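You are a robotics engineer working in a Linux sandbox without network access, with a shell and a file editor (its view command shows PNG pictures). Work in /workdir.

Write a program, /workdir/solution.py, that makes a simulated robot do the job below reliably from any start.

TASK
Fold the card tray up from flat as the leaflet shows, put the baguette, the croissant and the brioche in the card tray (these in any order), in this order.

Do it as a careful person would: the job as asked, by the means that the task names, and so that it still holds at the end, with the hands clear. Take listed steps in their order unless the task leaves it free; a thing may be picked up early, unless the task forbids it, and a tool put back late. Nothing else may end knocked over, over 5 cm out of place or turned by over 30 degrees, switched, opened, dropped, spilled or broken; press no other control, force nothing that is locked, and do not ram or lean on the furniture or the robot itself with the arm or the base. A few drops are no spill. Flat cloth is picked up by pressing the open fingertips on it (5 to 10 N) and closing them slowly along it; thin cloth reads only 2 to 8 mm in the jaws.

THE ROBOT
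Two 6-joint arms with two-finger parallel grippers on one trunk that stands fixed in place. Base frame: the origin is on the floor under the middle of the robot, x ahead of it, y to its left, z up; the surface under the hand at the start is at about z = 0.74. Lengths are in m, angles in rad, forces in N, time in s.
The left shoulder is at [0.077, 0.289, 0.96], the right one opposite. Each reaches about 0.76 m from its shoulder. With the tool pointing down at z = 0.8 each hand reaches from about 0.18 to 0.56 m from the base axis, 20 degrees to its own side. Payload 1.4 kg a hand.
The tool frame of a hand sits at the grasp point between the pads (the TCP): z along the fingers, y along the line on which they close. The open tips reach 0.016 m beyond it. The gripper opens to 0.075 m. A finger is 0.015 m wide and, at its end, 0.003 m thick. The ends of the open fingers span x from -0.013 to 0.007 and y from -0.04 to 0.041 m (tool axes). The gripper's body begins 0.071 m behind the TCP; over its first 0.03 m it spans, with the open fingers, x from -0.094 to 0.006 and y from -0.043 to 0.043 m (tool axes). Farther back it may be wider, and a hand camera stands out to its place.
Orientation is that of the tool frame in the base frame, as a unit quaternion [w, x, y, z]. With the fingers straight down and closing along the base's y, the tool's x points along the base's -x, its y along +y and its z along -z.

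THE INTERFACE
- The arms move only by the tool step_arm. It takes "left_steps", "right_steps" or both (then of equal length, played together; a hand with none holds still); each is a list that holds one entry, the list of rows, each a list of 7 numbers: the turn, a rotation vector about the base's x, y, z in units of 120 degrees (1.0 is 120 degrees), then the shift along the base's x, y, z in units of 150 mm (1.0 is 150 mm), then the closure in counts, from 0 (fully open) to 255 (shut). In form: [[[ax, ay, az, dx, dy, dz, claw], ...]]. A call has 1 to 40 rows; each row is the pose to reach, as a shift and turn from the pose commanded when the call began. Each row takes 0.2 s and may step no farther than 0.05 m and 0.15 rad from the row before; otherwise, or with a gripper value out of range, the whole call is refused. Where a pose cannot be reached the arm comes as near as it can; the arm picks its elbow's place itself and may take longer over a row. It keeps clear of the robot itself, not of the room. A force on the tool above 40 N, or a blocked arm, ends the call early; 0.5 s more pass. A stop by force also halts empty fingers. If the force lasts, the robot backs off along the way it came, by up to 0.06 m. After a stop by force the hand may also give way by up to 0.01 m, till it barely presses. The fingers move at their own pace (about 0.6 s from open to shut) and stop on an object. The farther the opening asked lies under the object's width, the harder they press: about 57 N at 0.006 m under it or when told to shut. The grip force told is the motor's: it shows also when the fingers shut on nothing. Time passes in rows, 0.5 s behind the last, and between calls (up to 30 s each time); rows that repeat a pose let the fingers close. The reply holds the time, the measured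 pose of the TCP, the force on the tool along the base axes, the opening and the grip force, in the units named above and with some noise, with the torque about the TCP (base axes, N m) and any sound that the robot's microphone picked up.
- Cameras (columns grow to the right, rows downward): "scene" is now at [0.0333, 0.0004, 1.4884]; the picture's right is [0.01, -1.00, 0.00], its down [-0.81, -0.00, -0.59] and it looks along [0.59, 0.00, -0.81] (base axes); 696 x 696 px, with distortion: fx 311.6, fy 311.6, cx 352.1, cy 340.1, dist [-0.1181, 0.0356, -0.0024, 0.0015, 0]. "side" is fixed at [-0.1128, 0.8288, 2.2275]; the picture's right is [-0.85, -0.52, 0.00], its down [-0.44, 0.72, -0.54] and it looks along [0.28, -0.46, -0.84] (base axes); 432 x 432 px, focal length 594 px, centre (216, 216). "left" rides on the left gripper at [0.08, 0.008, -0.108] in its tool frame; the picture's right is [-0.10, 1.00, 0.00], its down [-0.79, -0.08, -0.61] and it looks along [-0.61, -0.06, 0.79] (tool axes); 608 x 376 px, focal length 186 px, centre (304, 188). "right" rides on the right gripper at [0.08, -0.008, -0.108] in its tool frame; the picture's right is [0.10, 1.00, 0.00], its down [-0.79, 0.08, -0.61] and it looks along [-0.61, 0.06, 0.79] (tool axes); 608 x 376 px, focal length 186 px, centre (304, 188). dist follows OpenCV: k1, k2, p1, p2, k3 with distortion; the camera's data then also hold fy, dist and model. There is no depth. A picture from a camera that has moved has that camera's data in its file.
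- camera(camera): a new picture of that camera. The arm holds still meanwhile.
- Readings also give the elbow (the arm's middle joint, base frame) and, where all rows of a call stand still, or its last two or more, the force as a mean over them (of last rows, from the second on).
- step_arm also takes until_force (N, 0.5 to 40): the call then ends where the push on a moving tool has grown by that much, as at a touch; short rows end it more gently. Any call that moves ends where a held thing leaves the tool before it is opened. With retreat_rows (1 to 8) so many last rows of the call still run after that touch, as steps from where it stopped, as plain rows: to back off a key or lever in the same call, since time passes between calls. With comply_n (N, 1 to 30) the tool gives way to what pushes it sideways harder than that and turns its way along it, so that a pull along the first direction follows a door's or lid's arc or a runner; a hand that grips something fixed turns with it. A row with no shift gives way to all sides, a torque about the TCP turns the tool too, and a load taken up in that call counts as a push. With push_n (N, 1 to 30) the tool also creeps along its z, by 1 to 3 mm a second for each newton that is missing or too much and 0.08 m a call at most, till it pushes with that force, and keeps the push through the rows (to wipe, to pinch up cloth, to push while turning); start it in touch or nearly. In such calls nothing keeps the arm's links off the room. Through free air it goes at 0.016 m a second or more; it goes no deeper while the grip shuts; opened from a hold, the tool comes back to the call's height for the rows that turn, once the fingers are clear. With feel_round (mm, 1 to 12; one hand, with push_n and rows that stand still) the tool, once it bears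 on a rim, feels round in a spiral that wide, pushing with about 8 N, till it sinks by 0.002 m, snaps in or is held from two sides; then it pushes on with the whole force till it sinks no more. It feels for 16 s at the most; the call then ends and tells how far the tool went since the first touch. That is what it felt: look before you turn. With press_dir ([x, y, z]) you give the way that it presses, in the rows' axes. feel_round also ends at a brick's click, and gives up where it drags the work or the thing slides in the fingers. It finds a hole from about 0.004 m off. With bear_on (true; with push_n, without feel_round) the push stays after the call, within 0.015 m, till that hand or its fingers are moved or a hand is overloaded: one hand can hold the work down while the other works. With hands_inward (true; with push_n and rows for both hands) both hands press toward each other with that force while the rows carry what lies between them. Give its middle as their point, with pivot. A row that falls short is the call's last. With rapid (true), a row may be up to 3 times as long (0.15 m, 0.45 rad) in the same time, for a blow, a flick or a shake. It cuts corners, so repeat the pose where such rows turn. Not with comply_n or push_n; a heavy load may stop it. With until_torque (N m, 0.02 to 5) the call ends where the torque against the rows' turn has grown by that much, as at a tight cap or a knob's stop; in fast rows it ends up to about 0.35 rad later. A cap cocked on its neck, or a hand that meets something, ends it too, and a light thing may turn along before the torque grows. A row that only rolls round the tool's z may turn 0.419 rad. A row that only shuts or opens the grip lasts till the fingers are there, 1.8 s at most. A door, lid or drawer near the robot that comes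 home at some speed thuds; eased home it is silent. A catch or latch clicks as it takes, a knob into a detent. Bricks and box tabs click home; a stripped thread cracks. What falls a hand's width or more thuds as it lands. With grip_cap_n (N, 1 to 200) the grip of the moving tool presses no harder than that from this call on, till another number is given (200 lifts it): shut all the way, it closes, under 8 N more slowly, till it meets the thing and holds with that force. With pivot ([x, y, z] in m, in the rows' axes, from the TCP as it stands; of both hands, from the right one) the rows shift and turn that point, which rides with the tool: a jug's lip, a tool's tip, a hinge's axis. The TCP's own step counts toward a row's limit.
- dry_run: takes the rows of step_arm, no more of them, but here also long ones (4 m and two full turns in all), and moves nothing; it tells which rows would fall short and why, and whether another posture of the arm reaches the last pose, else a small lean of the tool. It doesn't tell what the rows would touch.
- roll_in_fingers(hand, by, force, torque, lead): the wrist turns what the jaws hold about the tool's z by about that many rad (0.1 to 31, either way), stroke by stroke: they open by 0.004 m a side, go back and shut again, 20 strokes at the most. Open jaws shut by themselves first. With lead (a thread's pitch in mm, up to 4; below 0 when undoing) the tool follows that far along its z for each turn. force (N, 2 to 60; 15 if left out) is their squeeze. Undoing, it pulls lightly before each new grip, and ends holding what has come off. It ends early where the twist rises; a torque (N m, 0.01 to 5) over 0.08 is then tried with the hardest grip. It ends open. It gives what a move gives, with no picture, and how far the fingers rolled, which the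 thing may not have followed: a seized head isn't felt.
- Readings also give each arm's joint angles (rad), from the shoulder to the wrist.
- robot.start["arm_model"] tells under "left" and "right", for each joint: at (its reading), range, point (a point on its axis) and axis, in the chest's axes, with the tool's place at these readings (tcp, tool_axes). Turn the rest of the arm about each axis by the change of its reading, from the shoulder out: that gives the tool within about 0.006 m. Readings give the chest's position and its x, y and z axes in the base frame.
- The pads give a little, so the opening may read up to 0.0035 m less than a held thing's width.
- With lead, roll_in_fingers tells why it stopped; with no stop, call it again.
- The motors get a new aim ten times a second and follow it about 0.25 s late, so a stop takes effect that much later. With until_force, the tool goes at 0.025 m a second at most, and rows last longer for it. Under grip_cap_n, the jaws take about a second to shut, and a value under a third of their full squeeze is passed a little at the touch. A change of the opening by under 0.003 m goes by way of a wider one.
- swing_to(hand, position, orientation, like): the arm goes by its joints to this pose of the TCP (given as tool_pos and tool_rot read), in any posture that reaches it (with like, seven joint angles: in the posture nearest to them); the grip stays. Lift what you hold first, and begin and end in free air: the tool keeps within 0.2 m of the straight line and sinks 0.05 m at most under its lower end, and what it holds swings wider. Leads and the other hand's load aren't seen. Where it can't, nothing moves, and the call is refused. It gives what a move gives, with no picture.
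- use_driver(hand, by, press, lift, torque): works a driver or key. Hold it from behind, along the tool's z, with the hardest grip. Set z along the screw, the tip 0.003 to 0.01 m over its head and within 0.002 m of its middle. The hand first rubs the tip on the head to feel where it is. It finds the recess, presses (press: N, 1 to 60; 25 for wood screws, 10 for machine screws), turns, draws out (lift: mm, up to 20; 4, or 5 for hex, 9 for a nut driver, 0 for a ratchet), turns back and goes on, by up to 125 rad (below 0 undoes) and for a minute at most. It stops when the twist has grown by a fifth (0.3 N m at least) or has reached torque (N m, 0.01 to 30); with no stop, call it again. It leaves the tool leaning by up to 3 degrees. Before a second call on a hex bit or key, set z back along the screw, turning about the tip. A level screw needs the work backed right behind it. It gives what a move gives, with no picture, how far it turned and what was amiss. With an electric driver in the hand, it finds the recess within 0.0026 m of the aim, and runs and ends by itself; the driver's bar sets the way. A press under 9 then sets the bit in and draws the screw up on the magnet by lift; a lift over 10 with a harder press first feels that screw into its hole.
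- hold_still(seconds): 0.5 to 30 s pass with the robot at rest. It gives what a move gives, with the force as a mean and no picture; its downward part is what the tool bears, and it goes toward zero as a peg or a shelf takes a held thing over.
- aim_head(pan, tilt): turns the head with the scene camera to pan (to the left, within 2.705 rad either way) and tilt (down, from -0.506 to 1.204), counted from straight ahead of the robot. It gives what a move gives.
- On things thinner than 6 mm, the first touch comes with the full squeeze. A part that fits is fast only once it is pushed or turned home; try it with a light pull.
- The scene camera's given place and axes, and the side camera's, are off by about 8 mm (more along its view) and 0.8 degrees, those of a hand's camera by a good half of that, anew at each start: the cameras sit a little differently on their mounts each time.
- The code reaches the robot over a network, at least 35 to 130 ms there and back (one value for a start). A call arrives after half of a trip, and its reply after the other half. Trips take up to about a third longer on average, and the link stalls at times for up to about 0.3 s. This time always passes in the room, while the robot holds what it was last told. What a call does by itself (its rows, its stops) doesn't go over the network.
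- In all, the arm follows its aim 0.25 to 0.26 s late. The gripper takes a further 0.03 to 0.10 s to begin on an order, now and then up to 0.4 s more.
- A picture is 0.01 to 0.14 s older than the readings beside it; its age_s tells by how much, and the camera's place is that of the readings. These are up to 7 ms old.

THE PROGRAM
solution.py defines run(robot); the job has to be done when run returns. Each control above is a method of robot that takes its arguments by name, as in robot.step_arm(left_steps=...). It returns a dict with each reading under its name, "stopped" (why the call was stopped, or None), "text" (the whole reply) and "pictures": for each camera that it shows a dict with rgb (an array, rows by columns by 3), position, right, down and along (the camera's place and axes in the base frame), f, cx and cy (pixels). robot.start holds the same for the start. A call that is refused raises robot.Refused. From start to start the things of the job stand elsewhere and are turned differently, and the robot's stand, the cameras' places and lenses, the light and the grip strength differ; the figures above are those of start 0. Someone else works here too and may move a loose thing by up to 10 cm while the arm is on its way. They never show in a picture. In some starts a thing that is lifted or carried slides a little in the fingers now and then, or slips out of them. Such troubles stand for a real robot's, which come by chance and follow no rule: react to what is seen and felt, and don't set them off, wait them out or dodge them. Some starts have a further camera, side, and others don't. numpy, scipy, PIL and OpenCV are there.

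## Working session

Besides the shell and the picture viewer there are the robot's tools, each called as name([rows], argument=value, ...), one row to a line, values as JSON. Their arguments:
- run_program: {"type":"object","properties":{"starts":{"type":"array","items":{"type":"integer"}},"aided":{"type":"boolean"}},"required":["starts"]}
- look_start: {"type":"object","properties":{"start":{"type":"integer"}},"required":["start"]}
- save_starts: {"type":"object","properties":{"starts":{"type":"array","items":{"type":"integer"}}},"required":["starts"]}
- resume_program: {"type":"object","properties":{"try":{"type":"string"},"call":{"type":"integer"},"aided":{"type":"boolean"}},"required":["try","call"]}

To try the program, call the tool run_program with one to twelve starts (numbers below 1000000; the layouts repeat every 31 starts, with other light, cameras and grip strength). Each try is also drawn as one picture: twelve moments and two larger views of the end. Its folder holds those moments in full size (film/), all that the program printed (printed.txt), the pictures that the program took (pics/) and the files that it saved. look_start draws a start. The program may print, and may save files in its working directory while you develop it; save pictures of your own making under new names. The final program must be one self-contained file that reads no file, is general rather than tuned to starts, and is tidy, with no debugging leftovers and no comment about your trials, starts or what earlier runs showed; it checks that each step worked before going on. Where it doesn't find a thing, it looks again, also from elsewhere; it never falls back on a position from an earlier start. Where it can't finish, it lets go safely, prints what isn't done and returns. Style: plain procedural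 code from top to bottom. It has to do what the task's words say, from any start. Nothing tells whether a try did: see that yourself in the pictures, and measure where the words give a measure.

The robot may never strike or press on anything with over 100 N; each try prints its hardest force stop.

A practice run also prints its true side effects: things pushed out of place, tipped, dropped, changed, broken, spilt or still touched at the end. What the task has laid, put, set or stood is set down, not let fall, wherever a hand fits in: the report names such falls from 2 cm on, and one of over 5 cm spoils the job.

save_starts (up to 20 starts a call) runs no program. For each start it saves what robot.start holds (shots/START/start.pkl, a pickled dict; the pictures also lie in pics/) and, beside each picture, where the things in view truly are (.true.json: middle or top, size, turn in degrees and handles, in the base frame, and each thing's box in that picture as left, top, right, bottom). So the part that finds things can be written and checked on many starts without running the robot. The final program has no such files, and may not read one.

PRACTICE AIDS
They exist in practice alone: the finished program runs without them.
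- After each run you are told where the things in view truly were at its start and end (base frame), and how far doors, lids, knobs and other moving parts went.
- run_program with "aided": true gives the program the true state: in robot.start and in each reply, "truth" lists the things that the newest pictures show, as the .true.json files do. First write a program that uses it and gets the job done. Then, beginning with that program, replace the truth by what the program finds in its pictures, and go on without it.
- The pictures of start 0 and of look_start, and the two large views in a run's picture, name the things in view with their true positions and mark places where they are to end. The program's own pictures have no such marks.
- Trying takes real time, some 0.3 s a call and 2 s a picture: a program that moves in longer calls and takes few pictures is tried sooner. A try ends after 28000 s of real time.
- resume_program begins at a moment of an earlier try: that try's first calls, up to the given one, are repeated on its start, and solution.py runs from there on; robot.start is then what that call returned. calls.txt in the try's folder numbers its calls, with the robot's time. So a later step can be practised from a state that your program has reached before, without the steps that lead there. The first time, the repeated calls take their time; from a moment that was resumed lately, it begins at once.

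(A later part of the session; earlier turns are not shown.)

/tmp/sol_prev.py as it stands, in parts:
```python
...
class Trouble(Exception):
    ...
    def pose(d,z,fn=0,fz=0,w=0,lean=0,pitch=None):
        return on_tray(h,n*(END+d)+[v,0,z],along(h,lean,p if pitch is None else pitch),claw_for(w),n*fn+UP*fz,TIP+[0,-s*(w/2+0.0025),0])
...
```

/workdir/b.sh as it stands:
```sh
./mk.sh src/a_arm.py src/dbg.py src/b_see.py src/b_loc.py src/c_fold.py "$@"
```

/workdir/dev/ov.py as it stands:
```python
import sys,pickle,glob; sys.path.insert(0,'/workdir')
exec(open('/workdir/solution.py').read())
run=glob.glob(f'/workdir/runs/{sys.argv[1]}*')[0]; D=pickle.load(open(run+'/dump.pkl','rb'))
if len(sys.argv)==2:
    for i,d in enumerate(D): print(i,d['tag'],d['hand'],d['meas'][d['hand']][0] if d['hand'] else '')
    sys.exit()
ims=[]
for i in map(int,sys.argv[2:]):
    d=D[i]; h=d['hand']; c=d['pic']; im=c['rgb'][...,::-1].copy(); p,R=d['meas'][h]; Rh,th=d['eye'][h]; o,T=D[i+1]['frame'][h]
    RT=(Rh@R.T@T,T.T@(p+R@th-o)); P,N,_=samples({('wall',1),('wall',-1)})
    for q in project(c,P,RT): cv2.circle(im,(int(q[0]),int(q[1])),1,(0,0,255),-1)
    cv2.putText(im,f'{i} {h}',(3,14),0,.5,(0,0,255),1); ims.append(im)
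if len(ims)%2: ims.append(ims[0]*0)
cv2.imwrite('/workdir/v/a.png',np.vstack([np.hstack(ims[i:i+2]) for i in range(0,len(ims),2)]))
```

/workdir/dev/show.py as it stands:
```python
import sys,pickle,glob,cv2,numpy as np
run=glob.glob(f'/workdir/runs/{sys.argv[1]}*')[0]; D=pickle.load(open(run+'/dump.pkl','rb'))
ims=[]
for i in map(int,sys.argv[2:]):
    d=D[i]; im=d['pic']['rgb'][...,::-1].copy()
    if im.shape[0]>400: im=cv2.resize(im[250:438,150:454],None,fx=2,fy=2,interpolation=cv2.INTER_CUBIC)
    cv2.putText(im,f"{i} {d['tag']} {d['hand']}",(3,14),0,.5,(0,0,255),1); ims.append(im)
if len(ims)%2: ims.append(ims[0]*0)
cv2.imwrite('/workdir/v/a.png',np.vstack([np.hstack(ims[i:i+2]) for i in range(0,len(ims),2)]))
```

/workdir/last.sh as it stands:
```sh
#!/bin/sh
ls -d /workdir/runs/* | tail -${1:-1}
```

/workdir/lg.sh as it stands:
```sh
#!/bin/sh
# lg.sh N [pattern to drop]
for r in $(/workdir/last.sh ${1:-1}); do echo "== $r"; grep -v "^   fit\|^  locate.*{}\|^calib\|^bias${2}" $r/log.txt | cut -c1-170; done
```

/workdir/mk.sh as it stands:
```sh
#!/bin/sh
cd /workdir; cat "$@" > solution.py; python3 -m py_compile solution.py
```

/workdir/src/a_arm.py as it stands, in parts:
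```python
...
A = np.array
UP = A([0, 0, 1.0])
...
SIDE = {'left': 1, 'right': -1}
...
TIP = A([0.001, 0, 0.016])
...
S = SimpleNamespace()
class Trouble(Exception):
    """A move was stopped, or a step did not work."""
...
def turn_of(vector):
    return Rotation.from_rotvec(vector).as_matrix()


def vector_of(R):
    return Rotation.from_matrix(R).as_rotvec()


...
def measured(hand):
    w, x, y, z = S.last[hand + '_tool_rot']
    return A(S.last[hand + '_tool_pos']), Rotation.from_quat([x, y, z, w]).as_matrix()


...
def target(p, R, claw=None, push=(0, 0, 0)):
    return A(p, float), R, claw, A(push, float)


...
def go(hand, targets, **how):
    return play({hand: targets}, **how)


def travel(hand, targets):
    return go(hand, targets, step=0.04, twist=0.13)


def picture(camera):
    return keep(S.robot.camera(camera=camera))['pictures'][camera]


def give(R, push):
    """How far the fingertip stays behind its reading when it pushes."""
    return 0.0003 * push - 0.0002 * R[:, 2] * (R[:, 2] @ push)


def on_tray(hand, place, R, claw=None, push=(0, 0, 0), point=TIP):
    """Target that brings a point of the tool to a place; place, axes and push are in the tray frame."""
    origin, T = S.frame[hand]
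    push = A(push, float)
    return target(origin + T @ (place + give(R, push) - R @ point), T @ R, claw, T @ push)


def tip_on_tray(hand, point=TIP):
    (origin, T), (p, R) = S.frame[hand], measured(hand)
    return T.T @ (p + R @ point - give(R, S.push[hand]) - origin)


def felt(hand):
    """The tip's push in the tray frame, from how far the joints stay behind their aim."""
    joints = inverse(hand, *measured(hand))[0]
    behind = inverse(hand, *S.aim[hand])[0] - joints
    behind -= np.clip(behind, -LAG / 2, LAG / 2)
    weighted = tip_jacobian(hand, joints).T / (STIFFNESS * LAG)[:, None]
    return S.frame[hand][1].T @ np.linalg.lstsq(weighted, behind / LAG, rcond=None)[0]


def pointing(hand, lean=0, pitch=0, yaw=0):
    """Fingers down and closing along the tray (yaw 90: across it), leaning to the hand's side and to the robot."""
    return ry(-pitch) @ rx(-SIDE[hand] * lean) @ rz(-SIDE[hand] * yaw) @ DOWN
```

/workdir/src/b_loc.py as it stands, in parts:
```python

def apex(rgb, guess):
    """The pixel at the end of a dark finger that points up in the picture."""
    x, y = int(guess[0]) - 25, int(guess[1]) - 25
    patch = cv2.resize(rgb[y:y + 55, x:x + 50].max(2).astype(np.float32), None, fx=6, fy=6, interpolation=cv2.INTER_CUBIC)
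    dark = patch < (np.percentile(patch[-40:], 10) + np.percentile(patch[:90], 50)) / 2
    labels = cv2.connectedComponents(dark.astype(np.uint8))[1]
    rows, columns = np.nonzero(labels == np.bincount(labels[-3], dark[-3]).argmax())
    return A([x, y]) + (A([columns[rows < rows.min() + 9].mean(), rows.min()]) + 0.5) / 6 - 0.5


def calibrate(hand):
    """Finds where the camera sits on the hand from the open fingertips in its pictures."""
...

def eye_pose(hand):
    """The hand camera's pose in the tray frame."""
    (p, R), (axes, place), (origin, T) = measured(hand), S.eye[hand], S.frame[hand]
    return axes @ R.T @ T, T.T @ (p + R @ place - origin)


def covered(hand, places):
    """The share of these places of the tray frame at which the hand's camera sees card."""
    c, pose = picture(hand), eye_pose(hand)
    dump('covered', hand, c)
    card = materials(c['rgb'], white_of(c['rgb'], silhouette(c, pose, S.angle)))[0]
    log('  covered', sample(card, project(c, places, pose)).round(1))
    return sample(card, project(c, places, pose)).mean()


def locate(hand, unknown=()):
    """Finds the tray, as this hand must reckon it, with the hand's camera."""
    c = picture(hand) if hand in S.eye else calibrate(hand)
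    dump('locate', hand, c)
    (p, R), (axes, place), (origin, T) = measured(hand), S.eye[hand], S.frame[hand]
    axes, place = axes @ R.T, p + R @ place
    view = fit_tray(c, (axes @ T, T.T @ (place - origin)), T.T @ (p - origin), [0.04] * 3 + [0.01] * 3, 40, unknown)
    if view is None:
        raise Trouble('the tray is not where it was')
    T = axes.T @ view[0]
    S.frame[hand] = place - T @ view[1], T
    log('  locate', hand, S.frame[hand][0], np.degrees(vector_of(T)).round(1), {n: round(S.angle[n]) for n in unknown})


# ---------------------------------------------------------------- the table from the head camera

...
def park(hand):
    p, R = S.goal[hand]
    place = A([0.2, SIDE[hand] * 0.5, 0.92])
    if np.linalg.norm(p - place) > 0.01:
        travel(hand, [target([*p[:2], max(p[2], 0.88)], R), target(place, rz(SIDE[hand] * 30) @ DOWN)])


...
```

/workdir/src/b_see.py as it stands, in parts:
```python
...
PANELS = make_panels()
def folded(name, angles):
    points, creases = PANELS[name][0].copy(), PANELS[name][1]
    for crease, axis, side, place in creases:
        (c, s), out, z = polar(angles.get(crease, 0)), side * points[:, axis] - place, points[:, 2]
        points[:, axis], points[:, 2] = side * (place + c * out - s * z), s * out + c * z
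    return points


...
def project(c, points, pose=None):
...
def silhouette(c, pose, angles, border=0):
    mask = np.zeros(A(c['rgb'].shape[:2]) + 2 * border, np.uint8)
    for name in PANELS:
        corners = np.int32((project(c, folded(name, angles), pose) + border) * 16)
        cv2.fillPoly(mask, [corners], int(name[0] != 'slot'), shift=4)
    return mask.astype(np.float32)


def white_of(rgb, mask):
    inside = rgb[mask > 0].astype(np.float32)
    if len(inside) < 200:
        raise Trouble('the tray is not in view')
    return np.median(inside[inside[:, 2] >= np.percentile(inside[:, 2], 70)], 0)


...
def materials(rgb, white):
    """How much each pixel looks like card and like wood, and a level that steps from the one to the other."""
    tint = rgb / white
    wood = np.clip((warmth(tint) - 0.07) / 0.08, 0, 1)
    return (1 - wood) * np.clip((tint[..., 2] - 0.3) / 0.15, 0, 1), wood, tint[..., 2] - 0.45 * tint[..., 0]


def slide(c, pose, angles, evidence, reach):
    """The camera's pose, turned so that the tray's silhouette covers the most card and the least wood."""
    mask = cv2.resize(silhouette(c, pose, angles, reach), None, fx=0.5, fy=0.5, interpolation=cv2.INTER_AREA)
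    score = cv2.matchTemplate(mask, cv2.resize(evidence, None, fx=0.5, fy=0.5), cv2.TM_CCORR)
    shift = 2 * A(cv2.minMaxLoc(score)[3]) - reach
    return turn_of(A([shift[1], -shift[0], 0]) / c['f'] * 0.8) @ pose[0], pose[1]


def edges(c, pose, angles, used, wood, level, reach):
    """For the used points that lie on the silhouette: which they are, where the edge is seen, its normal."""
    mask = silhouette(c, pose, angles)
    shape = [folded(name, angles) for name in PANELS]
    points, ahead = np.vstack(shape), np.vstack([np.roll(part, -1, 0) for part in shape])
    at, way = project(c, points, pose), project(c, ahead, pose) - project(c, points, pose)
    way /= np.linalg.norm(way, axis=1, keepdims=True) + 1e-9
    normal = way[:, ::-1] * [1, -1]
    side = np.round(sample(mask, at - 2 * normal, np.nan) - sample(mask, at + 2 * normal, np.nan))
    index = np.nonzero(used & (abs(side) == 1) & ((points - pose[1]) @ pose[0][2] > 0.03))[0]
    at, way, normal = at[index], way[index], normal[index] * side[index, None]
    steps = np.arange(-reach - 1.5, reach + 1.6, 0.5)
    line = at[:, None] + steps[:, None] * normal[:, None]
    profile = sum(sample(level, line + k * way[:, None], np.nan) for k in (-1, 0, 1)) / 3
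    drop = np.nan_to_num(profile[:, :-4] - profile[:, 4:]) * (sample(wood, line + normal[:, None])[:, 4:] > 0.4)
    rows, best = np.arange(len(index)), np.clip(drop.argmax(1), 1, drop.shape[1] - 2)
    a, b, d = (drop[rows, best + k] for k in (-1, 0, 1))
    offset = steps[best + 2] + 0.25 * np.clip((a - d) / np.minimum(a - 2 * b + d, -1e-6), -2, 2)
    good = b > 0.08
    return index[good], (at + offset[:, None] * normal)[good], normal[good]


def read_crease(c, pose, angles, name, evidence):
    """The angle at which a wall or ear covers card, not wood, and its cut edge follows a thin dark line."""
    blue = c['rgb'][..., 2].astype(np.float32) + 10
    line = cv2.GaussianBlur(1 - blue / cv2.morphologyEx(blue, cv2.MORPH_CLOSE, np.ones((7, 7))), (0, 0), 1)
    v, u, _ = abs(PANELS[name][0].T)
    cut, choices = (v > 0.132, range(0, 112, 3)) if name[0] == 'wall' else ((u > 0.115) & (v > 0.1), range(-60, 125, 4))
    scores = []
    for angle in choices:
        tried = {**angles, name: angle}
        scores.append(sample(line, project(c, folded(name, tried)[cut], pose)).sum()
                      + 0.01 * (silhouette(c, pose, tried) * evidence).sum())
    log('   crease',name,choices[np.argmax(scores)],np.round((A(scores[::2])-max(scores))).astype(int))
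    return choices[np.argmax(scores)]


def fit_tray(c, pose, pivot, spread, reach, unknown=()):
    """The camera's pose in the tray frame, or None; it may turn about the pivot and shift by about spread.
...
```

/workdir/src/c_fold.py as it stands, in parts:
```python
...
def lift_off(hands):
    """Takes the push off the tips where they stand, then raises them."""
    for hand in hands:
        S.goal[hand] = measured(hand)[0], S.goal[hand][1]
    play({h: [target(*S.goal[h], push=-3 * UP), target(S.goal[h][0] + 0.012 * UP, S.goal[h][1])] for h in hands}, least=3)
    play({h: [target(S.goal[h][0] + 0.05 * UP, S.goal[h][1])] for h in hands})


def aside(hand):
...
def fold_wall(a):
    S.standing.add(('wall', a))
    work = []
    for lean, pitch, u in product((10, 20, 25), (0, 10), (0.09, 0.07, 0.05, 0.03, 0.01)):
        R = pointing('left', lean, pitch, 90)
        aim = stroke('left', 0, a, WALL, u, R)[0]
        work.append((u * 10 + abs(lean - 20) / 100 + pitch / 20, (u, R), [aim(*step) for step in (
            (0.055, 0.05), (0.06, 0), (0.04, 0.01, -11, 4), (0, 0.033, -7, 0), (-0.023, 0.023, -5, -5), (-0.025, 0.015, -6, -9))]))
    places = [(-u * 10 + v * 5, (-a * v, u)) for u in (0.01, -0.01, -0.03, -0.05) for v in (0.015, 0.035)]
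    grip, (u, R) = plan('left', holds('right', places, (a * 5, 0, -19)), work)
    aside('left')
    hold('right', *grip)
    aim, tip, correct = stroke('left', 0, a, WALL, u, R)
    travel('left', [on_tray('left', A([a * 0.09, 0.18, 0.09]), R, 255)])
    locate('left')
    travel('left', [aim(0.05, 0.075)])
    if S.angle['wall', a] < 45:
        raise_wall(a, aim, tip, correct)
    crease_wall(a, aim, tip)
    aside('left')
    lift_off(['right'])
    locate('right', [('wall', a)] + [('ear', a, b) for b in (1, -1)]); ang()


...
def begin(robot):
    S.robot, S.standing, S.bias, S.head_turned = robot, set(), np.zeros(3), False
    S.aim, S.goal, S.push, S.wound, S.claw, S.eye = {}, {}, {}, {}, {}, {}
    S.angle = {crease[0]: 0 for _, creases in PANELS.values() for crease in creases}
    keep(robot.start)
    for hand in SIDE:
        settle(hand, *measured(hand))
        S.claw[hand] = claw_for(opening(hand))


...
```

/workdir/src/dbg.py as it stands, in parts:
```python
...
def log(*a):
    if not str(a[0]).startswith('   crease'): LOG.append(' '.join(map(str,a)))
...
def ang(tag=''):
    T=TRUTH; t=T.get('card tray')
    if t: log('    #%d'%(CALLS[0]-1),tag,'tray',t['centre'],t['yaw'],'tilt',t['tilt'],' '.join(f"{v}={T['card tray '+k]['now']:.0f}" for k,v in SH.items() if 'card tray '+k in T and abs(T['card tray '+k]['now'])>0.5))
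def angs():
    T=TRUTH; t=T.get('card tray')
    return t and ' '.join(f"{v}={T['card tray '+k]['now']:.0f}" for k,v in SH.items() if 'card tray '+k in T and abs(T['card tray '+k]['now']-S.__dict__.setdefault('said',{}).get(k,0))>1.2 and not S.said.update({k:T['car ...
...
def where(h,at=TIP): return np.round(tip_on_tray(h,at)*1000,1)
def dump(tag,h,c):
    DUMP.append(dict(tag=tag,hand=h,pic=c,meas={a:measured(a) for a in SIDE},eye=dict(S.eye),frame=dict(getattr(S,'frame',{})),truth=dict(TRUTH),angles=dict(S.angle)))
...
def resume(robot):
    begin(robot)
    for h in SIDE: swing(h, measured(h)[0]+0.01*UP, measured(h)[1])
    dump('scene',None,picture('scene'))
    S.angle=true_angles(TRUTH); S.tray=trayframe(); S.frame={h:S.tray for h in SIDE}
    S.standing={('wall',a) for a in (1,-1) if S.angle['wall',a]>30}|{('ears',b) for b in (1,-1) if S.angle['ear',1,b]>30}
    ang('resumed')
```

```bash
cd /workdir; tail -14 runs/045_start8/log.txt | cut -c1-200; ls runs/045_start8 runs/045_start8/film; tail -8 runs/045_start8/calls.txt | cut -c1-250; sed -n 20,95p runs/045_start1/log.txt | grep -v "fit\|locate" | cut -c1-120
```

```text
   fit 233 233 0.0 [-0.2 -0.   0.3] [  8.9   2.6 -14.7] []
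survey [0.4162 0.1072 0.741 ] 0.7 edge 0.301 board (array([ 0.5575, -0.3225]), -14)
    #28  tray [0.414, 0.109, 0.741] -89.0 tilt 0 
shift [0.4143 0.11  ] [-0.0019  0.0028] -0.6636516585152349
    #28  tray [0.414, 0.109, 0.741] -89.0 tilt 0 
plan -1.18 [ 0.015 -0.03   0.001] [25.  0.  0.] [0.07]
   fit 300 326 0.0 [-0.   0.8 -0.5] [ 4.7 -9.1 -1.9] []
  locate right [0.412  0.1161 0.7427] [ 0.  -0.8  1.1] {}
hold [  9.  -32.8  -1.5] [6.2, -0.6, 18.8]
   fit 170 183 0.013 [-1.4  1.9  3.3] [ 3.1 -0.1 -0.4] []
  locate left [0.4059 0.1049 0.7396] [ 1.4 -1.9 -2.6] {}
   push [38.5 -6.6] [-4.8 -2. ] 0.0 
  NOTE stopped in row 6 (left hand): the arm was blocked (hand on something outside); the commanded pose is now the measured one
TROUBLE stopped in row 6 (left hand): the arm was blocked (hand on something outside); the commanded pose is now the measured one
runs/045_start8:
calls.txt
dump.pkl
film
film.png
log.txt
pics
printed.txt
solution.py

runs/045_start8/film:
00_0s.png
01_3s.png
02_8s.png
03_21s.png
04_26s.png
05_34s.png
06_40s.png
07_44s.png
08_50s.png
09_61s.png
10_67s.png
11_71s.png
35 57.1 s step_arm
36 61.4 s step_arm
37 61.6 s camera
38 63.3 s step_arm
39 64.8 s step_arm
40 67.2 s step_arm
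41 68.4 s step_arm
42 70.8 s step_arm
    #28  tray [0.364, 0.108, 0.741] -88.0 tilt 0 
plan -1.07 [ 0.015 -0.05   0.001] [45.  0.  0.] [0.03]
hold [  9.1 -51.9   1.1] [6.7, -2.1, 18.0]
   push [42.6 -7.3] [-5.2 -0.8] 0.0 
   up [35.1 14.5] [-10.5   2.2] 0.0 F=28
   up [27.6 26. ] [-7.8  1.4] 0.0 F=46
   up [15.1 35.5] [-7.4 -4.9] 0.0 F=67
   stand [-9.2 39.3] [-3.4 -1.7] 0.0 F=101
   stand [-15.9  36. ] [-3.3 -0.2] 0.0 F=113
   4 [-7.5 36.9] [-1.5  3.6] 0.0 F=99
   4 [-18.2  32.4] [-3.8 -2.9] 0.0 F=118
   4 [-18.7  21.3] [-3.1 -1.5] 0.0 F=132
   4 [-19.2  18.9] [-2.8 -2.4] 0.0 F=137
   7 [-19.4  18.6] [-4.2 -3.5] 0.0 F=139 RFe=-2 LFe=-2
   10 [-20.9  19.4] [-5.4 -4.7] 0.0 F=140 RFe=-5 LFe=-5
   12 [-22.2  19.9] [-6.7 -5.8] 0.0 F=142 RFe=-9 LFe=-9
   14 [-24.   19.9] [-7.8 -7.2] 0.0 F=146 RFe=-15 LFe=-15
   held [-24.6  19.3] [-7.7 -6.9] 0.0 F=147 RFe=-24 LFe=-24
    #62  tray [0.367, 0.11, 0.741] -90.0 tilt 0 F=87 RFe=-10 LFe=-10
survey [0.3655 0.1117 0.741 ] -1.1 edge 0.249 board (array([ 0.5275, -0.35  ]), -60)
    #65  tray [0.367, 0.11, 0.741] -90.0 tilt 0 F=87 RFe=-10 LFe=-10
shift [0.3988 0.11  ] [ 0.0332 -0.0017] 1.0961556379256632
    #65  tray [0.367, 0.11, 0.741] -90.0 tilt 0 F=87 RFe=-10 LFe=-10
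plan -1.11 [ 0.    -0.14   0.001] [ 15. -10.   2.] [array([0.   , 0.14 , 0.001])]
survey [0.429  0.1085 0.741 ] -1.4 edge 0.249 board (array([ 0.5275, -0.35  ]), -60)
    #77  tray [0.414, 0.108, 0.741] -90.0 tilt 0 F=87 RFe=-10 LFe=-10
shift [0.3988 0.11  ] [-0.0302  0.0015] 1.4179890996433457
    #77  tray [0.414, 0.108, 0.741] -90.0 tilt 0 F=87 RFe=-10 LFe=-10
plan -1.11 [ 0.    -0.14   0.001] [ 15. -10.   3.] [array([0.   , 0.14 , 0.001])]
survey [0.4003 0.1106 0.741 ] -0.1 edge 0.249 board (array([ 0.5275, -0.35  ]), -60)
    #89  tray [0.387, 0.109, 0.741] -89.0 tilt 0 F=87 RFe=-10 LFe=-10
shift [0.3988 0.11  ] [-0.0015 -0.0006] 0.14762246086050385
    #89  tray [0.387, 0.109, 0.741] -89.0 tilt 0 F=87 RFe=-10 LFe=-10
plan -0.97 [-0.035 -0.03   0.001] [45.  0.  0.] [0.03]
hold [-33.6 -32.7   1.5] [-2.9, -1.6, 17.6]
   down [51.8  5.9] [ 1.2 -6.8] 0.0 F=87 RFe=-10 LFe=-10
   push [42.6 -1.3] [-5.9  1.2] 0.0 
   ratchet [51.7 13.3] [ 0.4 -1.3] 0.0 
   push [42.  -1.2] [-5.8  1.1] 0.0 
   up [36.6 19.5] [-11.5   3.9] 0.0 B=30
   up [32.6 25.4] [-9.9  1.7] 0.0 B=38
   up [25.7 31.6] [-7.3  0.9] 0.0 B=51
   up [13.  38.3] [-6.   0.7] 0.0 B=70
   stand [-15.1  36.5] [-2.6 -0.8] 0.0 B=110
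   4 [-6.6 24.8] [-3.4  2.1] 0.0 B=102
   4 [-22.9  26.9] [-3.1 -0.3] 0.0 B=127
   4 [-24.4  25. ] [-2.9 -2.2] 0.0 B=129
   7 [-22.5  20.7] [-5.3 -6. ] 0.0 
   10 [-22.4  20.9] [-7.  -3.6] 0.0 
   12 [-22.7  20.8] [-9.2 -4. ] 0.0 
   14 [-25.   19.3] [-10.8  -4.9] 0.0 
   held [-25.1  19.2] [-11.   -4.4] 0.0 
    #127  tray [0.387, 0.11, 0.741] -89.0 tilt 0 F=87 B=76 RFe=-10 LFe=-10
```

```bash
cd /workdir; python3 - <<'E'
import re
s=open('src/a_arm.py').read()
old=s[s.index('def on_tray('):s.index('def felt(')]
new='''def on_tray(hand, place, R, claw=None, push=(0, 0, 0), point=TIP):
    """Target that brings a point of the tool to a place; place, axes and push are in the tray frame."""
    origin, T = S.frame[hand]
    push, axes = A(push, float), S.tilt[hand] @ T @ R
    return target(origin + T @ (place + give(R, push) - R @ (point - TIP)) - axes @ TIP, axes, claw, T @ push)


def axes_on_tray(hand):
    return S.frame[hand][1].T @ S.tilt[hand].T @ measured(hand)[1]


def tip_on_tray(hand, point=TIP):
    (origin, T), (p, R) = S.frame[hand], measured(hand)
    return T.T @ (p + R @ TIP - give(R, S.push[hand]) - origin) + axes_on_tray(hand) @ (point - TIP)


'''
s=s.replace(old,new)
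open('src/a_arm.py','w').write(s)

s=open('src/b_loc.py').read()
old=s[s.index('def eye_pose('):s.index('def covered(')]
new='''def eye_pose(hand):
    """The hand camera's pose in the tray frame."""
    (axes, place), R = S.eye[hand], axes_on_tray(hand)
    return axes @ R.T, tip_on_tray(hand) + R @ (place - TIP)


'''
s=s.replace(old,new)
old=s[s.index('def locate('):s.index('# ---------------------------------------------------------------- the table')]
new='''def locate(hand):
    """Finds, with the hand's camera, where the tray lies by this hand's readings and how they tilt the tool."""
    c, spread = (picture(hand), [0.005] * 6) if hand in S.eye else (calibrate(hand), [0.04] * 3 + [0.01] * 3)
    dump('locate', hand, c)  #D
    view = fit_tray(c, eye_pose(hand), tip_on_tray(hand), spread, 40)
    if view is None:
        raise Trouble('the tray is not where it was')
    (p, R), (axes, place), T = measured(hand), S.eye[hand], S.frame[hand][1]
    true = view[0].T @ axes
    S.tilt[hand] = R @ (T @ true).T
    S.frame[hand] = p + R @ TIP - T @ (view[1] + true @ (TIP - place)), T
    log('  locate', hand, S.frame[hand][0], np.degrees(vector_of(S.tilt[hand])).round(1))  #D


'''
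s=s.replace(old,new)
open('src/b_loc.py','w').write(s)

s=open('src/b_see.py').read()
old=s[s.index('def read_crease('):s.index('def apex(')]
new='''def fit_tray(c, pose, pivot, spread, reach):
    """The camera's pose in the tray frame, or None; it may turn about the pivot and shift by about spread."""
    card, wood, level = materials(c['rgb'], white_of(c['rgb'], silhouette(c, pose, S.angle)))
    loose = [name for name, angle in S.angle.items() if name[0] in ('wall', 'ear') and 0 < abs(angle) != 90]

    def guess(x):
        Q = turn_of(x[:3])
        return (pose[0] @ Q.T, pivot + Q @ (pose[1] - pivot) + x[3:6]), {
            **S.angle, **{name: S.angle[name] + change for name, change in zip(loose, x[6:])}}

    def misses(x):
        view, bent = guess(x)
        points = np.vstack([folded(name, bent) for name in PANELS])[index]
        return np.sum((project(c, points, view) - seen) * normal, 1)

    def cost(x):
        miss = misses(x) / softness
        return np.r_[np.sign(miss) * np.sqrt(np.log1p(miss ** 2)), x / scale]

    scale = np.r_[spread, [5] * len(loose)]
    x, view = np.zeros(len(scale)), slide(c, pose, S.angle, np.float32(0.4 * card - wood), reach)
    for width, softness in ((10, 5), (10, 1.7), (7, 1.2), (4, 0.7), (2.5, 0.5)):
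        index, seen, normal = edges(c, view, guess(x)[1], wood, level, width)
        x = least_squares(cost, x, x_scale=scale, max_nfev=12).x
        view = guess(x)[0]
    mask = cv2.erode(silhouette(c, *guess(x)), np.ones((5, 5)))
    log('   fit',(abs(misses(x)) < 1).sum(),len(index),round(float((mask * wood).sum() / (mask * card).sum()),3),np.degrees(x[:3]).round(1),(x[3:6]*1000).round(1),x[6:].round())  #D
    S.dbg=guess(x),seen  #D
    if (abs(misses(x)) < 1).sum() < (120 if 'dist' in c else 40) or (mask * wood).sum() > 0.06 * (mask * card).sum():
        return None
    return view


'''
s=s.replace(old,new)
s=s.replace('def edges(c, pose, angles, used, wood, level, reach):\n    """For the used points that lie on the silhouette: which they are, where the edge is seen, its normal."""','def edges(c, pose, angles, wood, level, reach):\n    """For the outline points on the silhouette: which they are, where the edge is seen, and its normal."""')
s=s.replace('np.nonzero(used & (abs(side) == 1)','np.nonzero((abs(side) == 1)')
open('src/b_see.py','w').write(s)

s=open('src/c_fold.py').read()
s=s.replace("    S.angle = {crease[0]","    S.tilt = {hand: np.eye(3) for hand in SIDE}\n    S.angle = {crease[0]")
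s=s.replace("locate('right', [('wall', a)] + [('ear', a, b) for b in (1, -1)]); ang()","locate('right'); ang()")
open('src/c_fold.py','w').write(s)
E
cat > src/m_r.py <<'E'
def main(robot):
    resume(robot); hand='left'; b=1
    travel(hand,[on_tray(hand,A([0,0.15,0.12]),pointing(hand),255)])
    locate(hand)
    R=pointing(hand,0,0,90)
    for v in (0.0,):
        travel(hand,[on_tray(hand,A([v,b*0.1085,0.07]),R,255)]); dump('flap',hand,picture(hand))
        go(hand,[on_tray(hand,A([v,b*0.1085,0.05]),R,255)])
        for f in (2,5,10,15,20):
            go(hand,[on_tray(hand,A([v,b*0.1085,0.045]),R,255,-f*UP)],least=3); log(f,where(hand),angs())
        dump('flap',hand,picture(hand))
        lift_off([hand]); ang()
    dump('flap',hand,picture(hand))
    aside(hand); dump('scene',None,picture('scene')); ang()
E
./b.sh src/m_r.py; tail -3 runs/054_start1/calls.txt; grep -n "click\|sound" -i runs/*/printed.txt runs/*/log.txt | head
```

```text
301 457.4 s step_arm
302 458.6 s step_arm
303 458.6 s cameraTraceback (most recent call last):
  File "<stdin>", line 54, in <module>
ValueError: substring not found
```

```bash
cd /workdir; grep -n "^def \|^# ---" src/b_see.py src/b_loc.py | cut -c1-110; git status 2>/dev/null | head -3
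```

```text
src/b_see.py:1:# ---------------------------------------------------------------- the tray's shape
src/b_see.py:8:def outline(corners, a=1, b=1):
src/b_see.py:16:def oblong(v0, v1, u0, u1):
src/b_see.py:20:def make_panels():
src/b_see.py:39:def folded(name, angles):
src/b_see.py:47:# ---------------------------------------------------------------- seeing
src/b_see.py:49:def camera_pose(c):
src/b_see.py:54:def project(c, points, pose=None):
src/b_see.py:67:def sample(image, at, outside=0):
src/b_see.py:71:def silhouette(c, pose, angles, border=0):
src/b_see.py:79:def white_of(rgb, mask):
src/b_see.py:86:def warmth(tint):
src/b_see.py:90:def materials(rgb, white):
src/b_see.py:97:def slide(c, pose, angles, evidence, reach):
src/b_see.py:105:def edges(c, pose, angles, used, wood, level, reach):
src/b_see.py:127:def read_crease(c, pose, angles, name, evidence):
src/b_see.py:142:def fit_tray(c, pose, pivot, spread, reach, unknown=()):
src/b_loc.py:3:def apex(rgb, guess):
src/b_loc.py:13:def calibrate(hand):
src/b_loc.py:30:def eye_pose(hand):
src/b_loc.py:36:def covered(hand, places):
src/b_loc.py:45:def locate(hand):
src/b_loc.py:59:# ---------------------------------------------------------------- the table from the head cam
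src/b_loc.py:65:def spot(cell):
src/b_loc.py:69:def top_view(c, z):
src/b_loc.py:76:def turned(polygon, yaw):
src/b_loc.py:80:def disk(radius):
src/b_loc.py:84:def footprint():
src/b_loc.py:89:def search(value, polygon, yaws, rim):
src/b_loc.py:102:def find_shape(value, polygon):
src/b_loc.py:107:def park(hand):
src/b_loc.py:114:def survey():
```

```bash
cd /workdir; python3 - <<'E'
s=open('src/b_see.py').read()
old=s[s.index('def read_crease('):]
new='''def fit_tray(c, pose, pivot, spread, reach):
    """The camera's pose in the tray frame, or None; it may turn about the pivot and shift by about spread."""
    card, wood, level = materials(c['rgb'], white_of(c['rgb'], silhouette(c, pose, S.angle)))
    loose = [name for name, angle in S.angle.items() if name[0] in ('wall', 'ear') and 0 < abs(angle) != 90]

    def guess(x):
        Q = turn_of(x[:3])
        return (pose[0] @ Q.T, pivot + Q @ (pose[1] - pivot) + x[3:6]), {
            **S.angle, **{name: S.angle[name] + change for name, change in zip(loose, x[6:])}}

    def misses(x):
        view, bent = guess(x)
        points = np.vstack([folded(name, bent) for name in PANELS])[index]
        return np.sum((project(c, points, view) - seen) * normal, 1)

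    def cost(x):
        miss = misses(x) / softness
        return np.r_[np.sign(miss) * np.sqrt(np.log1p(miss ** 2)), x / scale]

    scale = np.r_[spread, [5] * len(loose)]
    x, view = np.zeros(len(scale)), slide(c, pose, S.angle, np.float32(0.4 * card - wood), reach)
    for width, softness in ((10, 5), (10, 1.7), (7, 1.2), (4, 0.7), (2.5, 0.5)):
        index, seen, normal = edges(c, view, guess(x)[1], wood, level, width)
        x = least_squares(cost, x, x_scale=scale, max_nfev=12).x
        view = guess(x)[0]
    mask = cv2.erode(silhouette(c, *guess(x)), np.ones((5, 5)))
    log('   fit',(abs(misses(x)) < 1).sum(),len(index),round(float((mask * wood).sum() / (mask * card).sum()),3),np.degrees(x[:3]).round(1),(x[3:6]*1000).round(1),x[6:].round())  #D
    S.dbg=guess(x),seen  #D
    if (abs(misses(x)) < 1).sum() < (120 if 'dist' in c else 40) or (mask * wood).sum() > 0.06 * (mask * card).sum():
        return None
    return view
'''
s=s.replace(old,new)
s=s.replace('def edges(c, pose, angles, used, wood, level, reach):\n    """For the used points that lie on the silhouette: which they are, where the edge is seen, its normal."""','def edges(c, pose, angles, wood, level, reach):\n    """For the outline points on the silhouette: which they are, where the edge is seen, and its normal."""')
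s=s.replace('np.nonzero(used & (abs(side) == 1)','np.nonzero((abs(side) == 1)')
open('src/b_see.py','w').write(s)

s=open('src/c_fold.py').read()
s=s.replace("    S.angle = {crease[0]","    S.tilt = {hand: np.eye(3) for hand in SIDE}\n    S.angle = {crease[0]")
s=s.replace("locate('right', [('wall', a)] + [('ear', a, b) for b in (1, -1)]); ang()","locate('right'); ang()")
open('src/c_fold.py','w').write(s)
E
./b.sh src/m_r.py && grep -c "used" solution.py; grep -n "S.tilt = " solution.py
```

```text
0
1053:    S.tilt = {hand: np.eye(3) for hand in SIDE}
```

resume_program(try="054_start1", call=303, aided=true)

```text
start 1: the program ran to its end; ended at 482 s after 24 calls; force stops 0; side effects: none; picture: runs/055_start1/film.png
truly, at the start (base frame, m): card tray middle [0.413, 0.098, 0.741], turned -84.0 degrees; baguette middle [0.496, -0.276, 0.77], turned -59.0 degrees; card tray inside top [0.417, 0.098, 0.742], turned -84.0 degrees; croissant middle [0.587, -0.426, 0.771], turned -59.0 degrees; brioche middle [0.515, -0.365, 0.78], turned -59.0 degrees; card tray front wall middle [0.303, 0.086, 0.741], turned to 0.0 degrees (shut 90.0, open 0.0); card tray right front ear middle [0.32, -0.061, 0.741], turned to 0.0 degrees (shut 90.0, open 0.0); card tray right outer wall middle [0.427, -0.035, 0.741], turned to 0.0 degrees (shut 90.0, open 0.0); card tray right wall top middle [0.43, -0.059, 0.741], turned to 0.0 degrees (shut 90.0, open 0.0); card tray right inner wall middle [0.432, -0.083, 0.741], turned to 0.0 degrees (shut 90.0, open 0.0); card tray left front ear middle [0.289, 0.233, 0.741], turned to 0.0 degrees (shut 90.0, open 0.0); card tray left outer wall middle [0.4, 0.23, 0.741], turned to 0.0 degrees (shut 90.0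, open 0.0); card tray left wall top middle [0.397, 0.254, 0.741], turned to 0.0 degrees (shut 90.0, open 0.0); card tray back wall middle [0.523, 0.109, 0.741], turned to 0.0 degrees (shut 90.0, open 0.0); card tray right back ear middle [0.537, -0.038, 0.741], turned to 0.0 degrees (shut 90.0, open 0.0); card tray left inner wall middle [0.394, 0.278, 0.741], turned to 0.0 degrees (shut 90.0, open 0.0)
truly, at the end (base frame, m): card tray middle [0.389, 0.107, 0.741], turned -91.0 degrees; baguette middle [0.496, -0.276, 0.77], turned -59.0 degrees; card tray inside top [0.393, 0.107, 0.742], turned -91.0 degrees; croissant middle [0.587, -0.426, 0.771], turned -59.0 degrees; brioche middle [0.515, -0.365, 0.78], turned -59.0 degrees; card tray right inner wall middle [0.388, -0.02, 0.792], turned to 72.1 degrees (shut 90.0, open 0.0); card tray right front ear middle [0.338, -0.004, 0.764], turned to 85.5 degrees (shut 90.0, open 0.0); card tray right outer wall middle [0.388, -0.019, 0.757], turned to 47.3 degrees (shut 90.0, open 0.0); card tray right back ear middle [0.439, -0.005, 0.765], turned to 85.1 degrees (shut 90.0, open 0.0); card tray right wall top middle [0.388, -0.035, 0.776], turned to 18.6 degrees (shut 90.0, open 0.0); card tray front wall middle [0.3, 0.108, 0.763], turned to 87.0 degrees (shut 90.0, open 0.0); card tray back wall middle [0.48, 0.106, 0.763], turned to 85.0 degrees (shut 90.0, open 0.0); card tray left wall top middle [0.39, 0.216, 0.785], turned to 79.4 degrees (shut 90.0, open 0.0); card tray left front ear middle [0.34, 0.216, 0.764], turned to 89.7 degrees (shut 90.0, open 0.0); card tray left outer wall middle [0.39, 0.218, 0.763], turned to 89.4 degrees (shut 90.0, open 0.0); card tray left inner wall middle [0.39, 0.213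, 0.764], turned to 99.5 degrees (shut 90.0, open 0.0)
truly, parts that move: card tray front wall turns from 90 (shut) to 0 (open) degrees: 0 at the start, 0 to 87.5 on the way, 87 at the end; card tray right front ear turns from 90 (shut) to 0 (open) degrees: 0 at the start, 0 to 96.6 on the way, 85.5 at the end; card tray right outer wall turns from 90 (shut) to 0 (open) degrees: 0 at the start, 0 to 90.5 on the way, 47.3 at the end; card tray right wall top turns from 90 (shut) to 0 (open) degrees: 0 at the start, -10.5 to 90.1 on the way, 18.6 at the end; card tray right inner wall turns from 90 (shut) to 0 (open) degrees: 0 at the start, -0.2 to 127.2 on the way, 72.1 at the end; card tray left front ear turns from 90 (shut) to 0 (open) degrees: 0 at the start, 0 to 89.7 on the way, 89.7 at the end; card tray left outer wall turns from 90 (shut) to 0 (open) degrees: 0 at the start, 0 to 90 on the way, 89.4 at the end; card tray left wall top turns from 90 (shut) to 0 (open) degrees: 0 at the start, 0 to 101.6 on the way, 79.4 at the end
```

```bash
cd /workdir; ./lg.sh 1; python3 dev/ov.py 055; python3 dev/show.py 055 1 2 3 4
```

```text
== /workdir/runs/055_start1
    #3 resumed tray [0.389, 0.107, 0.741] -91.0 tilt 0 F=87 B=85 RFe=86 RBe=85 LFe=90 Ro=47 Rt=19 Ri=72 Lo=89 Lt=79 Li=100
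  locate left [0.3869 0.0938 0.749 ] [3.6 1.8 2.4]
2 [ -3.1 107.5  41.5] F=87 B=85 RFe=86 RBe=85 LFe=90 LBe=90 Ro=47 Rt=19 Ri=72 Lo=89 Lt=79 Li=100
5 [ -1.1 109.2  38. ] 
10 [-10.6 109.4  26.8] 
15 [-17.  110.9  17.4] 
20 [-25.  108.5   7.8] 
    #21  tray [0.389, 0.107, 0.741] -91.0 tilt 0 F=87 B=85 RFe=86 RBe=85 LFe=90 LBe=90 Ro=47 Rt=19 Ri=72 Lo=89 Lt=79 Li=100
    #24  tray [0.389, 0.107, 0.741] -91.0 tilt 0 F=87 B=85 RFe=86 RBe=85 LFe=90 LBe=90 Ro=47 Rt=19 Ri=72 Lo=89 Lt=79 Li=100
0 scene None 
1 locate left [0.3923 0.2581 0.875 ]
2 flap left [0.3875 0.201  0.8333]
3 flap left [0.3663 0.2008 0.7705]
4 flap left [0.3683 0.2007 0.8309]
5 scene None 
```

View /workdir/v/a.png

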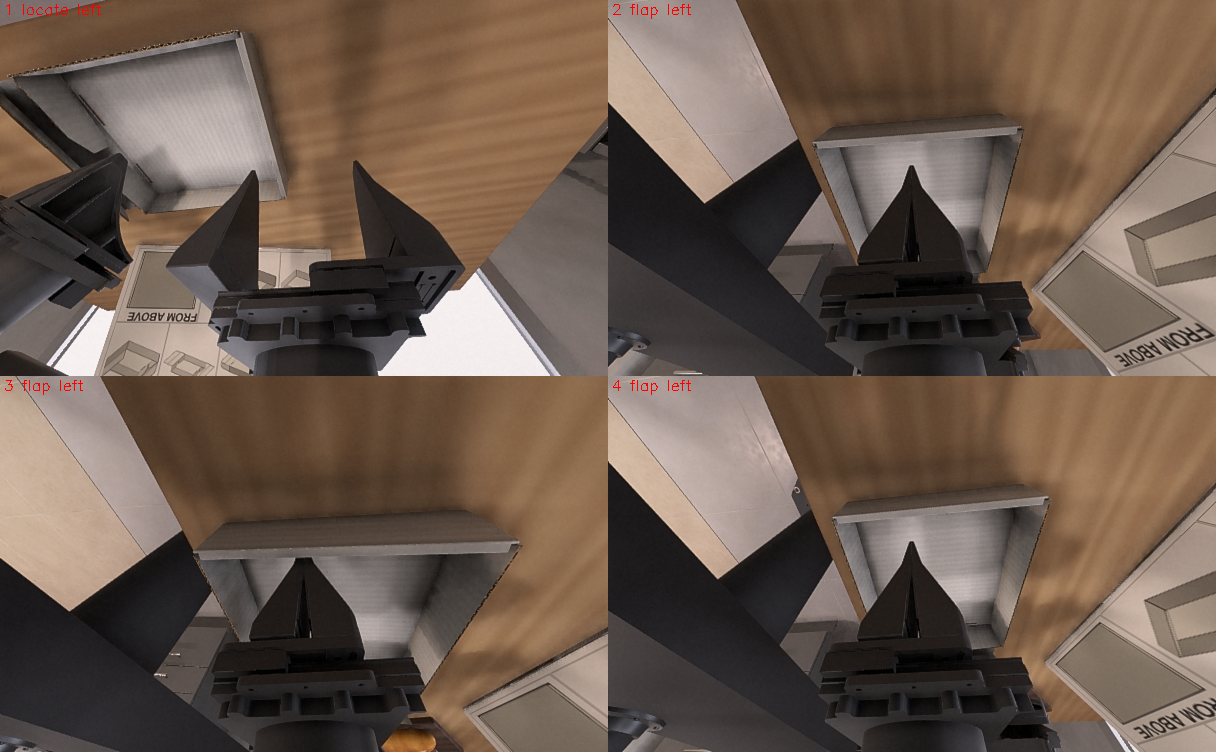

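```bash
cd /workdir; cat > src/m_r.py <<'E'
def main(robot):
    resume(robot); hand='left'; b=1; park('right')
    travel(hand,[on_tray(hand,A([0,0.05,0.12]),pointing(hand),255),on_tray(hand,A([0,0.05,0.07]),pointing(hand),255)])
    locate(hand)
    R=pointing(hand,0,0,90)
    for v in (0.0,):
        travel(hand,[on_tray(hand,A([v,b*0.1085,0.07]),R,60)]); dump('flap',hand,picture(hand))
        go(hand,[on_tray(hand,A([v,b*0.1085,0.05]),R)])
        for f in (2,5,10,15,20):
            go(hand,[on_tray(hand,A([v,b*0.1085,0.045]),R,None,-f*UP)],least=3); log(f,where(hand),angs())
        dump('flap',hand,picture(hand))
        lift_off([hand]); ang()
    dump('flap',hand,picture(hand))
    aside(hand); dump('scene',None,picture('scene')); ang()
E
./b.sh src/m_r.py
```

```text
(no output)
```

resume_program(try="054_start1", call=303, aided=true)

```text
start 1: the program ran to its end; ended at 486 s after 25 calls; force stops 0; side effects: none; picture: runs/056_start1/film.png
truly, at the start (base frame, m): card tray middle [0.413, 0.098, 0.741], turned -84.0 degrees; baguette middle [0.496, -0.276, 0.77], turned -59.0 degrees; card tray inside top [0.417, 0.098, 0.742], turned -84.0 degrees; croissant middle [0.587, -0.426, 0.771], turned -59.0 degrees; brioche middle [0.515, -0.365, 0.78], turned -59.0 degrees; card tray front wall middle [0.303, 0.086, 0.741], turned to 0.0 degrees (shut 90.0, open 0.0); card tray right front ear middle [0.32, -0.061, 0.741], turned to 0.0 degrees (shut 90.0, open 0.0); card tray right outer wall middle [0.427, -0.035, 0.741], turned to 0.0 degrees (shut 90.0, open 0.0); card tray right wall top middle [0.43, -0.059, 0.741], turned to 0.0 degrees (shut 90.0, open 0.0); card tray right inner wall middle [0.432, -0.083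, 0.741], turned to 0.0 degrees (shut 90.0, open 0.0); card tray left front ear middle [0.289, 0.233, 0.741], turned to 0.0 degrees (shut 90.0, open 0.0); card tray left outer wall middle [0.4, 0.23, 0.741], turned to 0.0 degrees (shut 90.0, open 0.0); card tray left wall top middle [0.397, 0.254, 0.741], turned to 0.0 degrees (shut 90.0, open 0.0); card tray back wall middle [0.523, 0.109, 0.741], turned to 0.0 degrees (shut 90.0, open 0.0); card tray right back ear middle [0.537, -0.038, 0.741], turned to 0.0 degrees (shut 90.0, open 0.0); card tray left inner wall middle [0.394, 0.278, 0.741], turned to 0.0 degrees (shut 90.0, open 0.0)
truly, at the end (base frame, m): card tray middle [0.389, 0.109, 0.741], turned -91.0 degrees; baguette middle [0.496, -0.276, 0.77], turned -59.0 degrees; card tray inside top [0.393, 0.109, 0.742], turned -91.0 degrees; croissant middle [0.587, -0.426, 0.771], turned -59.0 degrees; brioche middle [0.515, -0.365, 0.78], turned -59.0 degrees; card tray left wall top middle [0.39, 0.217, 0.785], turned to 91.8 degrees (shut 90.0, open 0.0); card tray left outer wall middle [0.39, 0.22, 0.763], turned to 89.3 degrees (shut 90.0, open 0.0); card tray left inner wall middle [0.39, 0.215, 0.763], turned to 87.3 degrees (shut 90.0, open 0.0); card tray front wall middle [0.3, 0.109, 0.763], turned to 87.0 degrees (shut 90.0, open 0.0); card tray back wall middle [0.48, 0.108, 0.763], turned to 85.4 degrees (shut 90.0, open 0.0); card tray right front ear middle [0.338, -0.002, 0.764], turned to 85.5 degrees (shut 90.0, open 0.0); card tray right inner wall middle [0.388, -0.018, 0.792], turned to 71.9 degrees (shut 90.0, open 0.0); card tray right back ear middle [0.439, -0.004, 0.765], turned to 85.1 degrees (shut 90.0, open 0.0); card tray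 right outer wall middle [0.388, -0.017, 0.757], turned to 47.1 degrees (shut 90.0, open 0.0); card tray right wall top middle [0.388, -0.033, 0.775], turned to 18.5 degrees (shut 90.0, open 0.0); wooden bread board middle [0.542, -0.351, 0.746], turned -59.0 degrees
truly, parts that move: card tray front wall turns from 90 (shut) to 0 (open) degrees: 0 at the start, 0 to 87 on the way, 87 at the end; card tray right front ear turns from 90 (shut) to 0 (open) degrees: 0 at the start, 0 to 85.5 on the way, 85.5 at the end; card tray right outer wall turns from 90 (shut) to 0 (open) degrees: 0 at the start, 0 to 47.2 on the way, 47.1 at the end; card tray right wall top turns from 90 (shut) to 0 (open) degrees: 0 at the start, 0 to 18.7 on the way, 18.5 at the end; card tray right inner wall turns from 90 (shut) to 0 (open) degrees: 0 at the start, 0 to 72.2 on the way, 71.9 at the end; card tray left front ear turns from 90 (shut) to 0 (open) degrees: 0 at the start, 0 to 89.7 on the way, 89.7 at the end; card tray left outer wall turns from 90 (shut) to 0 (open) degrees: 0 at the start, 0 to 89.4 on the way, 89.3 at the end; card tray left wall top turns from 90 (shut) to 0 (open) degrees: 0 at the start, 0 to 91.8 on the way, 91.8 at the end
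```

```bash
cd /workdir; ./lg.sh 1
```

```text
== /workdir/runs/056_start1
    #3 resumed tray [0.389, 0.107, 0.741] -91.0 tilt 0 F=87 B=85 RFe=86 RBe=85 LFe=90 LBe=90 Ro=47 Rt=19 Ri=72 Lo=89 Lt=79 Li=100
  locate left [0.3902 0.1094 0.7431] [0.6 1.1 2.6]
2 [ -1.7 107.5  42.9] F=87 B=85 RFe=86 RBe=85 LFe=90 LBe=90 Ro=47 Rt=19 Ri=72 Lo=89 Lt=84 Li=95
5 [ -1.1 108.4  43. ] Lt=88 Li=91
  NOTE heard: click, click
10 [ -2.3 106.8  42.8] 
15 [ -2.3 108.5  42.6] Lt=89 Li=90
20 [ -2.7 109.1  42.6] Lt=91 Li=88
    #22  tray [0.389, 0.109, 0.741] -91.0 tilt 0 F=87 B=85 RFe=86 RBe=85 LFe=90 LBe=90 Ro=47 Rt=18 Ri=72 Lo=89 Lt=92 Li=87
    #25  tray [0.389, 0.109, 0.741] -91.0 tilt 0 F=87 B=85 RFe=86 RBe=85 LFe=90 LBe=90 Ro=47 Rt=18 Ri=72 Lo=89 Lt=92 Li=87
```

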